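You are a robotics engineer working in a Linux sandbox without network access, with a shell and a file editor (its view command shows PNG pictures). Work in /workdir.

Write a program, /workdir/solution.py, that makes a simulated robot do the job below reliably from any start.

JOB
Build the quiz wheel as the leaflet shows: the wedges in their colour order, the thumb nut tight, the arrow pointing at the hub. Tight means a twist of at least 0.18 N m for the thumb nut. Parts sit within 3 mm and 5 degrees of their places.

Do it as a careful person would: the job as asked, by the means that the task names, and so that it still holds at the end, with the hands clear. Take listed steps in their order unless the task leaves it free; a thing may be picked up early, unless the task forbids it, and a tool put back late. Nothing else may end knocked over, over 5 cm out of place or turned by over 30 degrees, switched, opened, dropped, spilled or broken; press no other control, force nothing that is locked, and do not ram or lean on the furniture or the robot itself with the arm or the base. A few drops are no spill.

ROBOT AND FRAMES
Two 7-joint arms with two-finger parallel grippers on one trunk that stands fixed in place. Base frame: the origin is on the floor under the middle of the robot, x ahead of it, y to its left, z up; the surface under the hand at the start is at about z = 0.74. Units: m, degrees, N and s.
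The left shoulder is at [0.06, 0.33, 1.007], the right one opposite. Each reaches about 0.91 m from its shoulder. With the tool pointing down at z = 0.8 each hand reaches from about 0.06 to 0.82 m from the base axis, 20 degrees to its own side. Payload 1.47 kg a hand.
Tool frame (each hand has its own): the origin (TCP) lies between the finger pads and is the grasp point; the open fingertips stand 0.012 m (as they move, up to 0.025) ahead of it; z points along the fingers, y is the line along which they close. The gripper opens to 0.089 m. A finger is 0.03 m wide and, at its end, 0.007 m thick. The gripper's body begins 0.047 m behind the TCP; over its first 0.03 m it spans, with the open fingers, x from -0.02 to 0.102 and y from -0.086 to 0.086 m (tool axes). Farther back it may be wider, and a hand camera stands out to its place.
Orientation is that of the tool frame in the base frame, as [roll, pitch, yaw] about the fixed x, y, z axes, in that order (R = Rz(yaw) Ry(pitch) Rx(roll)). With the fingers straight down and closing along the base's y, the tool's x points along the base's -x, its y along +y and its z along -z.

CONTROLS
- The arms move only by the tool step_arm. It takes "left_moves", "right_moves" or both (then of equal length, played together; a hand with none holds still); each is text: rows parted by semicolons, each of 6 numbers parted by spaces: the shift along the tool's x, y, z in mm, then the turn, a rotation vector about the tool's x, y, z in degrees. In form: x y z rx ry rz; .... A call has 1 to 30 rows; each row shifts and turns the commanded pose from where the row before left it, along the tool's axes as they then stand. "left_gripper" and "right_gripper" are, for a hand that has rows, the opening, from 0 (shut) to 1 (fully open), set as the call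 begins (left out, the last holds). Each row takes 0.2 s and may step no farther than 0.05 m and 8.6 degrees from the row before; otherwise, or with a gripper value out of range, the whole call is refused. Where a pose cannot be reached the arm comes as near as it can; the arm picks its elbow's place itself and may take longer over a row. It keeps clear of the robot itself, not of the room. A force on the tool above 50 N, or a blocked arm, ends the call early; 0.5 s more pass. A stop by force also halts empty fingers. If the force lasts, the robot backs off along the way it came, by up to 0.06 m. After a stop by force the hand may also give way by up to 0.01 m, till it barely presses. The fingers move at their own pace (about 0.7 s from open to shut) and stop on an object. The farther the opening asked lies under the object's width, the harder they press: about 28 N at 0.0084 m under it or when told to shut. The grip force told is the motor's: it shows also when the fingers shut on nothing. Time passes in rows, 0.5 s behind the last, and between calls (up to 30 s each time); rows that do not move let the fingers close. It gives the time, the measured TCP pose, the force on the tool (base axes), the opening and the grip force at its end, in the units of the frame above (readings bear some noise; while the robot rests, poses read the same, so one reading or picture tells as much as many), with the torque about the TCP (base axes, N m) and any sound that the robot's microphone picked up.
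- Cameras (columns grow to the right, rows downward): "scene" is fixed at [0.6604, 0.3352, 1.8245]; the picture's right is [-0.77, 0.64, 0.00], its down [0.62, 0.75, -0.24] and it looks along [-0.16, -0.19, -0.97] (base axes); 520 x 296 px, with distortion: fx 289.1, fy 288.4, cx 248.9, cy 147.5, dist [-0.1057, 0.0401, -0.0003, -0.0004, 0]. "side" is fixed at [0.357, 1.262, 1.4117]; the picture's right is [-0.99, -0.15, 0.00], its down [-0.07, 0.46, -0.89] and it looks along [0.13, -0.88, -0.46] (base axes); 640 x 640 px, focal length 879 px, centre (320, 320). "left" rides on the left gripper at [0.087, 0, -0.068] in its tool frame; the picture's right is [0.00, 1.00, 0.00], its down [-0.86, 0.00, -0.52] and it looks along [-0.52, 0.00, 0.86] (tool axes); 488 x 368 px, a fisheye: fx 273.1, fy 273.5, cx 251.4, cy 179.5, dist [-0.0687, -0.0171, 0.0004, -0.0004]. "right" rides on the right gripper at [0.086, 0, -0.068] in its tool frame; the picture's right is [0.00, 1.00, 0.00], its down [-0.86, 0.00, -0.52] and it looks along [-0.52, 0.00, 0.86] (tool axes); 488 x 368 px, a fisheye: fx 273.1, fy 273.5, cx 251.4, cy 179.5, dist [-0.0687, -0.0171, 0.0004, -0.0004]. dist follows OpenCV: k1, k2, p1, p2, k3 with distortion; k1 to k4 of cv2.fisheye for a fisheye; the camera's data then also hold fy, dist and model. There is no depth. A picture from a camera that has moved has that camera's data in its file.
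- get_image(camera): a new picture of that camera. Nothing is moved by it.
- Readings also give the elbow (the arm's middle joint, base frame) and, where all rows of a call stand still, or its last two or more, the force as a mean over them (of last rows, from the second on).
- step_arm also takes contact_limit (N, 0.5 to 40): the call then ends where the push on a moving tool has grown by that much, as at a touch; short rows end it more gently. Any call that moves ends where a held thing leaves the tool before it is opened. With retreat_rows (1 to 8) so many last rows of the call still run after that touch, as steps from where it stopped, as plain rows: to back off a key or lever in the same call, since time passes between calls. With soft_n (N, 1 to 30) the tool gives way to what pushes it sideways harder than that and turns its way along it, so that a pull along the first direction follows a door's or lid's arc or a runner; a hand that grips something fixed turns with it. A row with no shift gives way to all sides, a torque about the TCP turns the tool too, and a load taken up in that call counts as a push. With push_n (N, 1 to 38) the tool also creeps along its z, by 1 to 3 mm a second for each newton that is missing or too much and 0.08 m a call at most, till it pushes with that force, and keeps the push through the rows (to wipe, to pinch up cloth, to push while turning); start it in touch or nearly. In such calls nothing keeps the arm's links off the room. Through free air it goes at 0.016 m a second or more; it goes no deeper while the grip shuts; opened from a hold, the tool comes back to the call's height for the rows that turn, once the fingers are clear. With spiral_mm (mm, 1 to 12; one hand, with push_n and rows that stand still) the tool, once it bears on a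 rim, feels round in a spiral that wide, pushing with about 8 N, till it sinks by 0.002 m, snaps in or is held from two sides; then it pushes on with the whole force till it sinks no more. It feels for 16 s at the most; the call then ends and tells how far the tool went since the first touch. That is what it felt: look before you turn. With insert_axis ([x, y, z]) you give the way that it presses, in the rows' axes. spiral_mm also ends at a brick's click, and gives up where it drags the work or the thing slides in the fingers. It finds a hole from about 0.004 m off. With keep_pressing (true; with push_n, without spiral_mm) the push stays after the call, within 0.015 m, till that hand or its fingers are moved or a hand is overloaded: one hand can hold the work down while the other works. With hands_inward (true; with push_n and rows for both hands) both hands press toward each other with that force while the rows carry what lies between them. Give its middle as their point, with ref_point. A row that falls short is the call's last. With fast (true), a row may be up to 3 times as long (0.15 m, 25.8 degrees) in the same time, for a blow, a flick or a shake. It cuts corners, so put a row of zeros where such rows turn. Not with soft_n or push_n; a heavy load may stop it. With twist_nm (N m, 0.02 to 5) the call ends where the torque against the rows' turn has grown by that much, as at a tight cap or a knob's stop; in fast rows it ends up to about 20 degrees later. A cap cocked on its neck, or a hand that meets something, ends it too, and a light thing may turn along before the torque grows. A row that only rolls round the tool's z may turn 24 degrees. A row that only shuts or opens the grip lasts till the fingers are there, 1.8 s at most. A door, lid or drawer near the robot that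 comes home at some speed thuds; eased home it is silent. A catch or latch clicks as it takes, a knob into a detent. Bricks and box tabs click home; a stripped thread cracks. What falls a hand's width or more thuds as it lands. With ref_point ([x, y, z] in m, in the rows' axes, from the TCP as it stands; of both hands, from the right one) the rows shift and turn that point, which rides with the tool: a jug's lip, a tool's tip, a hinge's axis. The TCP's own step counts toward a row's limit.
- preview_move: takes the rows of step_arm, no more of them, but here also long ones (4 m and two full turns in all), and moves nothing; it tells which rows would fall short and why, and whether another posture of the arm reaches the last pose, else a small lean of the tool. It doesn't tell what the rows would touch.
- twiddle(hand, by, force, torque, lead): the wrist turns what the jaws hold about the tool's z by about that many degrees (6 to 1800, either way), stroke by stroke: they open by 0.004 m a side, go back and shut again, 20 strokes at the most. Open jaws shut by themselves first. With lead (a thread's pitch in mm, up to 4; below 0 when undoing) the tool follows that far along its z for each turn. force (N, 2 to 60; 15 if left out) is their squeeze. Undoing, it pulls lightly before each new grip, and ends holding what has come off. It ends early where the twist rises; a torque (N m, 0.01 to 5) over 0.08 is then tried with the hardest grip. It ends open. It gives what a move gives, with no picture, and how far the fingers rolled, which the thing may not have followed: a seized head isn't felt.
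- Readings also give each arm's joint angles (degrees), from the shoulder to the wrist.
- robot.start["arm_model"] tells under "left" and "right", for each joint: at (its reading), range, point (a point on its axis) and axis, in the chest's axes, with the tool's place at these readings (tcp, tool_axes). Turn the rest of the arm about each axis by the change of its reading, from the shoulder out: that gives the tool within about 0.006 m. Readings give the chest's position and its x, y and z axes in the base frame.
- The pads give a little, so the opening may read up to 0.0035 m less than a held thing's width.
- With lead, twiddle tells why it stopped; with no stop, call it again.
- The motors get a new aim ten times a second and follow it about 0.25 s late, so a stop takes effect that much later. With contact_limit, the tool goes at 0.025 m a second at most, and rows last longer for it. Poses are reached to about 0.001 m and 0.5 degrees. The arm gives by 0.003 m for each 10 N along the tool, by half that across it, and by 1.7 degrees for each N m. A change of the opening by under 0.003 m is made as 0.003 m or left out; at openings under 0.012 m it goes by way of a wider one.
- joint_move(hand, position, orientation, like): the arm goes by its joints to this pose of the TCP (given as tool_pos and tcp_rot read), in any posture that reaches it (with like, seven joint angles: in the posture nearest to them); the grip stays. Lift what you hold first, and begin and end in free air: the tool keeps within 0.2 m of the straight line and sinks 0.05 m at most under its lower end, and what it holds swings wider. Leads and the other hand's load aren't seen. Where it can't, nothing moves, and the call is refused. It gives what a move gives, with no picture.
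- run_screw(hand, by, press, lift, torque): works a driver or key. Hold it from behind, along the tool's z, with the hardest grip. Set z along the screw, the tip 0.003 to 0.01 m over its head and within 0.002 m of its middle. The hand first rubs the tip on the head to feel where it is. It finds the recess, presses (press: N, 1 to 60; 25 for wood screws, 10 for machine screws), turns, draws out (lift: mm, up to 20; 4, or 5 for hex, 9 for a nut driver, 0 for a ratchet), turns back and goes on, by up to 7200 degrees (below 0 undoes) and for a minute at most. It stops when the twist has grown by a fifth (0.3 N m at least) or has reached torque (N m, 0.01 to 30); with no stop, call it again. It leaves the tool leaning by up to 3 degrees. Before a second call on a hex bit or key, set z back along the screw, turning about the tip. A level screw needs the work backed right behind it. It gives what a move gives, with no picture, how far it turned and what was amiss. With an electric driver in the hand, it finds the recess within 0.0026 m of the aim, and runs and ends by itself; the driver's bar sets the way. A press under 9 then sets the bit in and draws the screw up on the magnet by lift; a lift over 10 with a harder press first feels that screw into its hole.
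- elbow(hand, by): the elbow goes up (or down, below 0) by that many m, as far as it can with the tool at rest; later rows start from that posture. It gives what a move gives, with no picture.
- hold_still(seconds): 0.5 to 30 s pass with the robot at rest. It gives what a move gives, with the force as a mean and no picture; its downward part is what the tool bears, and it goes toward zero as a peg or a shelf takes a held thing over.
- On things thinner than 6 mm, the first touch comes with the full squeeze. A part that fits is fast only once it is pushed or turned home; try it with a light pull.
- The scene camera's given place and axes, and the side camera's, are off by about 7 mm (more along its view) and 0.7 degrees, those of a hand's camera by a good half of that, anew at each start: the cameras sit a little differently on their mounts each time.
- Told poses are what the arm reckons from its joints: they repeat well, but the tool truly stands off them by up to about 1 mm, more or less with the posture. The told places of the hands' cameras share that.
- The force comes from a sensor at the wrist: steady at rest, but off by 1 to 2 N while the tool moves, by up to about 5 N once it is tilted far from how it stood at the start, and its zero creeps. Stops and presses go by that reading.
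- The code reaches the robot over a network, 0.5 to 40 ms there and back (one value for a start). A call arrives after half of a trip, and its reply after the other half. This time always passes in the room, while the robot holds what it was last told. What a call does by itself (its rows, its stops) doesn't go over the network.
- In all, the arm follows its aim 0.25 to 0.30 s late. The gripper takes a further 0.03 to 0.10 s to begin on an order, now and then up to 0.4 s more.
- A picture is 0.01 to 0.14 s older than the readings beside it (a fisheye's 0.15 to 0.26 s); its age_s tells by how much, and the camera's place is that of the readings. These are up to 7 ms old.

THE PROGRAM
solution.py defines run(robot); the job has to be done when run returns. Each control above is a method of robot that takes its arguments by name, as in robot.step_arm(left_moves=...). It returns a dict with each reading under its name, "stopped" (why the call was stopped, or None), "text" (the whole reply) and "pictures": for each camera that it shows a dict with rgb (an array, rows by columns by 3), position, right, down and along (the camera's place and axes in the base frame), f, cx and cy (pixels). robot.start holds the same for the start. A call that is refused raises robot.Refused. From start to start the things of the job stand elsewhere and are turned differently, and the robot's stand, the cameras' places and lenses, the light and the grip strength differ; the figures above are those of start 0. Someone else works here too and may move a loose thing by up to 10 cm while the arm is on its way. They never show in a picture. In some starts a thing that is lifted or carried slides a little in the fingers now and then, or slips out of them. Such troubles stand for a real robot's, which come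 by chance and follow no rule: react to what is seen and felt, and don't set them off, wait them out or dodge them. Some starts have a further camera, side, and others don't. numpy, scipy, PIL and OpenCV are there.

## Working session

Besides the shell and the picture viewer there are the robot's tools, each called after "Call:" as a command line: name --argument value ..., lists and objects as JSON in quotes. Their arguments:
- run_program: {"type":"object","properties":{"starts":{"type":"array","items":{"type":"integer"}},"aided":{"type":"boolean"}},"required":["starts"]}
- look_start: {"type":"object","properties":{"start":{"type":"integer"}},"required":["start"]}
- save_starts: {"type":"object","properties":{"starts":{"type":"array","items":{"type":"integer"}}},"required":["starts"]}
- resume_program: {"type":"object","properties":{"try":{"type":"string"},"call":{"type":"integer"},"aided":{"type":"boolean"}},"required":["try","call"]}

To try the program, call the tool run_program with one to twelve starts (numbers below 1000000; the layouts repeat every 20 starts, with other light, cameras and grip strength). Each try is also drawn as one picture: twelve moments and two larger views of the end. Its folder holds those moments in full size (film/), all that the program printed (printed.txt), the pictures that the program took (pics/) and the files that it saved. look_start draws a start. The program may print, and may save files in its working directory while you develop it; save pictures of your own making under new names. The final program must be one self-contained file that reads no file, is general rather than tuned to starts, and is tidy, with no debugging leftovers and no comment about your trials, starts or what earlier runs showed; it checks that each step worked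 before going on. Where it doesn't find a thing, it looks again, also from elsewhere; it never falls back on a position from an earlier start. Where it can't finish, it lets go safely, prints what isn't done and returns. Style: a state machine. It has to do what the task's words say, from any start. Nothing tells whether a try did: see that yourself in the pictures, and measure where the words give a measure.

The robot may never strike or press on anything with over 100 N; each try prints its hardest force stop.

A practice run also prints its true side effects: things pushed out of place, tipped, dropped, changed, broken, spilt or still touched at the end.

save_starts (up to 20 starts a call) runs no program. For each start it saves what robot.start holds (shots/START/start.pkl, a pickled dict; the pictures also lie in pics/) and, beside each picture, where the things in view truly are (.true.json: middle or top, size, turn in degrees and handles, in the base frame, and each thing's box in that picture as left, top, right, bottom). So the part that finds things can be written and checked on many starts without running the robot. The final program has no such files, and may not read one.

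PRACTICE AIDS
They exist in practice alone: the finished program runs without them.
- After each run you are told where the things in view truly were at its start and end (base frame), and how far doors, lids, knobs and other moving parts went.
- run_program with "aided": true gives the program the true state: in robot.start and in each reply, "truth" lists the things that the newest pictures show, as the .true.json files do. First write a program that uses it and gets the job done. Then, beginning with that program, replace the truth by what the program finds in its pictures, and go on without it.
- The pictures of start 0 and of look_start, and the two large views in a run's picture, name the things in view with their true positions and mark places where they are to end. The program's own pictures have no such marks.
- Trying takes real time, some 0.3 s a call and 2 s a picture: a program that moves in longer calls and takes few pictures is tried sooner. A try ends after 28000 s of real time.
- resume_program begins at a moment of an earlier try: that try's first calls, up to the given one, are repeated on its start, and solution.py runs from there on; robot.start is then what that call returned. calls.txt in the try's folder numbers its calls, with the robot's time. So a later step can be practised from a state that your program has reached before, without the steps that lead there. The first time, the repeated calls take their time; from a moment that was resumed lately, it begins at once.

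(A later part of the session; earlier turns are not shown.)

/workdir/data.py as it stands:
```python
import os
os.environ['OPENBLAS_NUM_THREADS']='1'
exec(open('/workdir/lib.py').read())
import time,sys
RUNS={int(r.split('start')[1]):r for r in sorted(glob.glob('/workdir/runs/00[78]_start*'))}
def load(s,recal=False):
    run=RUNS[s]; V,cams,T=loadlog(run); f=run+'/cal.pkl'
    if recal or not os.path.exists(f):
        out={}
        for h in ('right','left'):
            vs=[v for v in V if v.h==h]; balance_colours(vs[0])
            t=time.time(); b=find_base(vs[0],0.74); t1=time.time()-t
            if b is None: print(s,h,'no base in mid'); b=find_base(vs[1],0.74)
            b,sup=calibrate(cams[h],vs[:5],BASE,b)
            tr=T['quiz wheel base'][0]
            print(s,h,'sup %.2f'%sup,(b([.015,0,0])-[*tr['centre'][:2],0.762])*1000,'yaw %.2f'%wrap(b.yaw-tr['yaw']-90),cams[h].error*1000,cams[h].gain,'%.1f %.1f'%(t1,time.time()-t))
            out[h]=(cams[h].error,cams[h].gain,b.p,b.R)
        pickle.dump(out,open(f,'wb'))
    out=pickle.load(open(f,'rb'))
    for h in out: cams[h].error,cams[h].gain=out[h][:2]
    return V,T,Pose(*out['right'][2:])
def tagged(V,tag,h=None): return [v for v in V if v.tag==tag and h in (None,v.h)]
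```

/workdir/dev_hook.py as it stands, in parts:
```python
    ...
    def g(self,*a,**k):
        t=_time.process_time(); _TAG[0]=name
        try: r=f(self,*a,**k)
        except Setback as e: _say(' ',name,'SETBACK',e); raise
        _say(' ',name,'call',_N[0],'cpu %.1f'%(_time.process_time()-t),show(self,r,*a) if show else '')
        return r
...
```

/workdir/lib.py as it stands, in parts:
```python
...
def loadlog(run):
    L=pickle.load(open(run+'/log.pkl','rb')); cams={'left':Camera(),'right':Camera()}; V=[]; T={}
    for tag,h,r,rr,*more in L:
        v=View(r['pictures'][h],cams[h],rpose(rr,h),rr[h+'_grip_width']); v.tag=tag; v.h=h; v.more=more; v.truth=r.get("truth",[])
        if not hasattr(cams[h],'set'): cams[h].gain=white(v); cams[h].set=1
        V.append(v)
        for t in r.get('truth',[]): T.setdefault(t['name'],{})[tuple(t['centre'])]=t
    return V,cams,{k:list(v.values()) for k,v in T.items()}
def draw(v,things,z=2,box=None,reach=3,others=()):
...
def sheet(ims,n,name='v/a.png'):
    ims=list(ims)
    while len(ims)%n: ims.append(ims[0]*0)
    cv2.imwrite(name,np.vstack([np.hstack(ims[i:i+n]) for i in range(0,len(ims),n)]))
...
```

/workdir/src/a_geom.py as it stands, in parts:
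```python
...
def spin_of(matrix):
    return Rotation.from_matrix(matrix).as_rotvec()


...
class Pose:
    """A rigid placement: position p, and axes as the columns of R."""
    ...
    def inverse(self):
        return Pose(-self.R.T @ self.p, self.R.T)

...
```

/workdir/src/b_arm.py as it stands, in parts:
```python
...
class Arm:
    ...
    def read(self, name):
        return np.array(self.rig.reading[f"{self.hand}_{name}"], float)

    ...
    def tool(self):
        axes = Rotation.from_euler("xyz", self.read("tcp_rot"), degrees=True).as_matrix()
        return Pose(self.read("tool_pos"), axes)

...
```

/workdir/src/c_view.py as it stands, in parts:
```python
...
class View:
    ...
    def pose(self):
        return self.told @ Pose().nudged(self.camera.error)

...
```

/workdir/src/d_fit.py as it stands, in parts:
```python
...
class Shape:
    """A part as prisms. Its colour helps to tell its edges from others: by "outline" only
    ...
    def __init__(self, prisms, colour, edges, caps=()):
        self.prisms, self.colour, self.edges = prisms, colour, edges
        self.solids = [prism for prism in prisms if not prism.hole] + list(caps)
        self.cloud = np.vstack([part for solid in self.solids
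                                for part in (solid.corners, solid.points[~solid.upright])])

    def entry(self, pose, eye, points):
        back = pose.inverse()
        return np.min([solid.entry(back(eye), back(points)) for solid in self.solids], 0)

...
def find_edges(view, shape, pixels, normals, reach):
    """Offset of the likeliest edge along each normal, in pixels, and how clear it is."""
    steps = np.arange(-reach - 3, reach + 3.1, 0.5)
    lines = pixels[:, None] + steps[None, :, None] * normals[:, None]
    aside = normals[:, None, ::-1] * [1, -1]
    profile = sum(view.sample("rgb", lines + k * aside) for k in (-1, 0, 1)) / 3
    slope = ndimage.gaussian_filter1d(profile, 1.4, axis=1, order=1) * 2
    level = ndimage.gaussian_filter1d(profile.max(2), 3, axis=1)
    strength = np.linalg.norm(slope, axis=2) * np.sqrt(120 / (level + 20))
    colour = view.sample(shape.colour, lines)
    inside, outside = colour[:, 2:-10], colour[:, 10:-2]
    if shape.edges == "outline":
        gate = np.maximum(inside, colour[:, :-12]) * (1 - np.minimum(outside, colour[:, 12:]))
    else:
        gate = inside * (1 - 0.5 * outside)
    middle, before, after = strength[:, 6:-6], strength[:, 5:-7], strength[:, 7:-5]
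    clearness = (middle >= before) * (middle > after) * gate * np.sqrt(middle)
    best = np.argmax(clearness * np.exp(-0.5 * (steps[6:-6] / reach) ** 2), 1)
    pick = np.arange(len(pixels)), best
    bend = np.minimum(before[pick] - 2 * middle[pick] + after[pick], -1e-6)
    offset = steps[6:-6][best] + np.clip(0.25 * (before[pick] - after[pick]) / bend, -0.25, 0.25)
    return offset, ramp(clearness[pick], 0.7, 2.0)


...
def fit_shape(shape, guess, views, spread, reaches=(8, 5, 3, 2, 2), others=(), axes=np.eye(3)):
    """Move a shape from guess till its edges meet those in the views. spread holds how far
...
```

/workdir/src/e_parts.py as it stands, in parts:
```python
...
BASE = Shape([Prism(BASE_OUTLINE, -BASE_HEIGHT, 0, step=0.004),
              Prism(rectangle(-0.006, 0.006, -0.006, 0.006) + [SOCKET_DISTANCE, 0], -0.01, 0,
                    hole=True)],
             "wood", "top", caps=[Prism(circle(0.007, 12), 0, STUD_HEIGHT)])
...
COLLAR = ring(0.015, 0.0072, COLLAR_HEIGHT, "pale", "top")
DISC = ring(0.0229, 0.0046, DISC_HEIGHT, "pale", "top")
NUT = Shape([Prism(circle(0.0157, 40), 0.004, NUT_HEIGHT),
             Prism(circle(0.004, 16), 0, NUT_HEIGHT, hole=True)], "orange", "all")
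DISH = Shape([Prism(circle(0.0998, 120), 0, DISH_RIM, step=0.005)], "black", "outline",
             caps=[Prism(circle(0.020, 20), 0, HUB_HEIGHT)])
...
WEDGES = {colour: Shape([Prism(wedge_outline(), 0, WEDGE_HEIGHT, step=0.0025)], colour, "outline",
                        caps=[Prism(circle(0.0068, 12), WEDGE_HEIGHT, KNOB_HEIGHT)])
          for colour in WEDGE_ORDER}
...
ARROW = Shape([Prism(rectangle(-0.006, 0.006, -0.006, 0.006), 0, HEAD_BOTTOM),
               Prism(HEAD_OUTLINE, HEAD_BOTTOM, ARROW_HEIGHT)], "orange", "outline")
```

View /workdir/v/a.png

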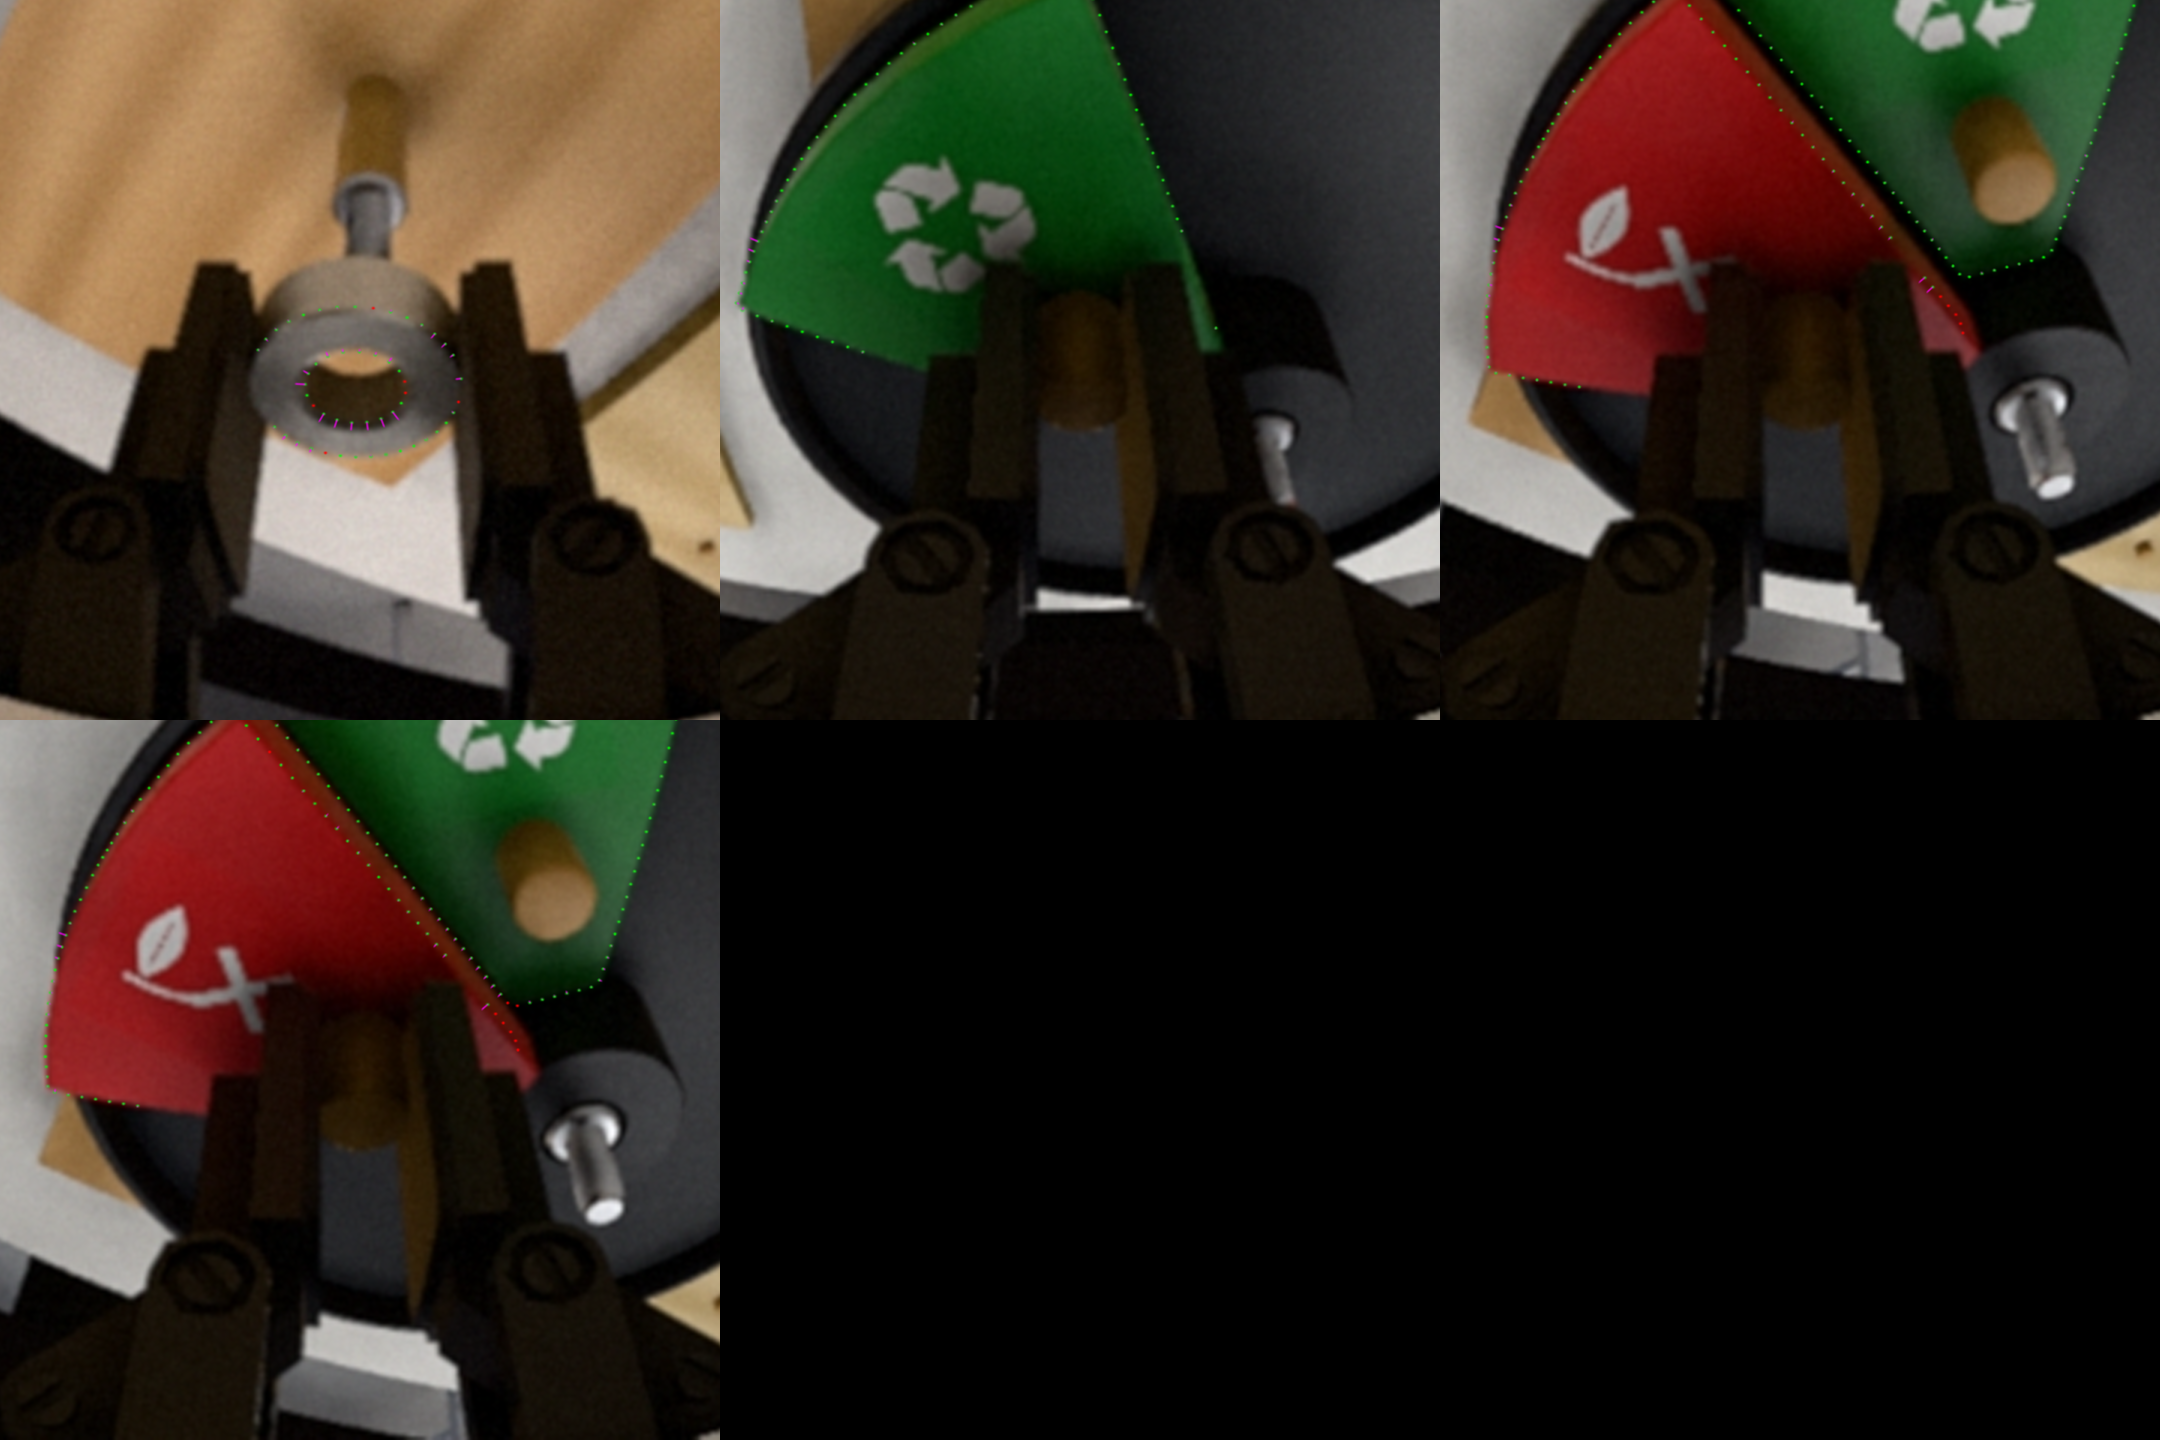

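```bash
cd /workdir && python3 - <<'EOF'
s=open('src/d_fit.py').read()
s=s.replace("""    def entry(self, pose, eye, points):
        back = pose.inverse()""","""    def in_full(self):
        \"\"\"The same shape with all its edges in use, for a close fit from a good guess.\"\"\"
        return Shape(self.prisms, self.colour, "all", self.caps)

    def entry(self, pose, eye, points):
        back = pose.inverse()""")
s=s.replace("self.prisms, self.colour, self.edges = prisms, colour, edges","self.prisms, self.colour, self.edges, self.caps = prisms, colour, edges, caps")
s=s.replace("""    else:
        gate = inside * (1 - 0.5 * outside)
""","""    else:
        gate = np.maximum(inside, 0.6 * (shape.edges == "all")) * (1 - 0.5 * outside)
""")
open('src/d_fit.py','w').write(s)
EOF
cat > t13.py <<'EOF'
exec(open('data.py').read())
SH={'base':BASE,'collar':COLLAR,'disc':DISC,'nut':NUT,'dish':DISH,'arrow':ARROW,**WEDGES}
ims=[]
for run,idx in (('011_start0',(17,22,27,31)),('011_start6',(21,22))):
    V,cams,T=loadlog('runs/'+run); F=pickle.load(open(f'runs/{run}/fits.pkl','rb'))
    for f in F:
        if f[0]=='measure_held' and f[2][0] in idx:
            v=V[f[2][0]]; v.camera.error,v.camera.gain=v.more; g=Pose(f[3],f[4]); sh=SH[f[1]].in_full()
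            for sp,re in (([.001,.0005,.001,1,2,2],(3,2,2)),([.004,.0005,.004,1,8,5],(3,3,2,2)),([.004,.0005,.004,1,8,5],(10,7,5,3,2,2))):
                r=fit_shape(sh,g,[v],sp,re,axes=v.tool.R)
                print(run,f[2],f[1],'%.2f'%r.support,r.count,(r.pose.p-g.p)@v.tool.R*1000,np.degrees(spin_of(r.pose.R@g.R.T))@v.tool.R)
                if re==(3,3,2,2): ims.append(draw(v,[(sh,r.pose)],z=3,box=200))
sheet(ims,3)
EOF
python3 t13.py
```

```text
011_start0 [17] collar 0.68 67 [-1.2  -0.78  0.42] [-0.09 -1.56 -0.01]
011_start0 [17] collar 0.71 68 [-2.5  -0.75  1.57] [-0.31 -2.52 -0.17]
011_start0 [17] collar 0.71 68 [-2.5  -0.75  1.57] [-0.31 -2.52 -0.17]
011_start0 [22] dish 0.93 69 [ 0.06 -0.45 -0.39] [ 0.02 -0.16 -0.  ]
011_start0 [22] dish 0.93 69 [ 0.06 -0.45 -0.41] [ 0.03 -0.18 -0.  ]
011_start0 [22] dish 0.93 69 [ 0.06 -0.45 -0.41] [ 0.03 -0.18 -0.  ]
011_start0 [27] green 0.95 81 [ 0.86 -0.32 -1.26] [ 0.55 -0.88  0.8 ]
011_start0 [27] green 0.91 82 [ 1.08 -0.27 -2.01] [-0.15 -0.86  0.74]
011_start0 [27] green 0.91 82 [ 1.08 -0.27 -2.01] [-0.14 -0.86  0.74]
011_start0 [31] red 0.91 102 [ 0.75  0.51 -0.29] [-0.11 -1.54  0.1 ]
011_start0 [31] red 0.91 102 [ 0.87  0.56 -0.65] [-0.31 -1.59  0.12]
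011_start0 [31] red 0.91 102 [ 0.88  0.56 -0.66] [-0.31 -1.59  0.12]
011_start6 [21] collar 0.43 77 [-0.43  0.67 -0.65] [ 0.28 -2.02  0.26]
011_start6 [21] collar 0.66 75 [-1.83  1.11 -0.01] [ 0.43 -3.6   2.14]
011_start6 [21] collar 0.70 73 [-1.92  1.19 -0.02] [ 1.01 -4.38  6.56]
011_start6 [22] collar 0.39 72 [-0.13  0.47 -0.  ] [-0.23 -0.98 -0.34]
011_start6 [22] collar 0.71 70 [-1.32  0.11 -1.95] [ 0.03 -8.5  -0.58]
011_start6 [22] collar 0.71 70 [-1.32  0.11 -1.94] [ 0.04 -8.47 -0.43]
```

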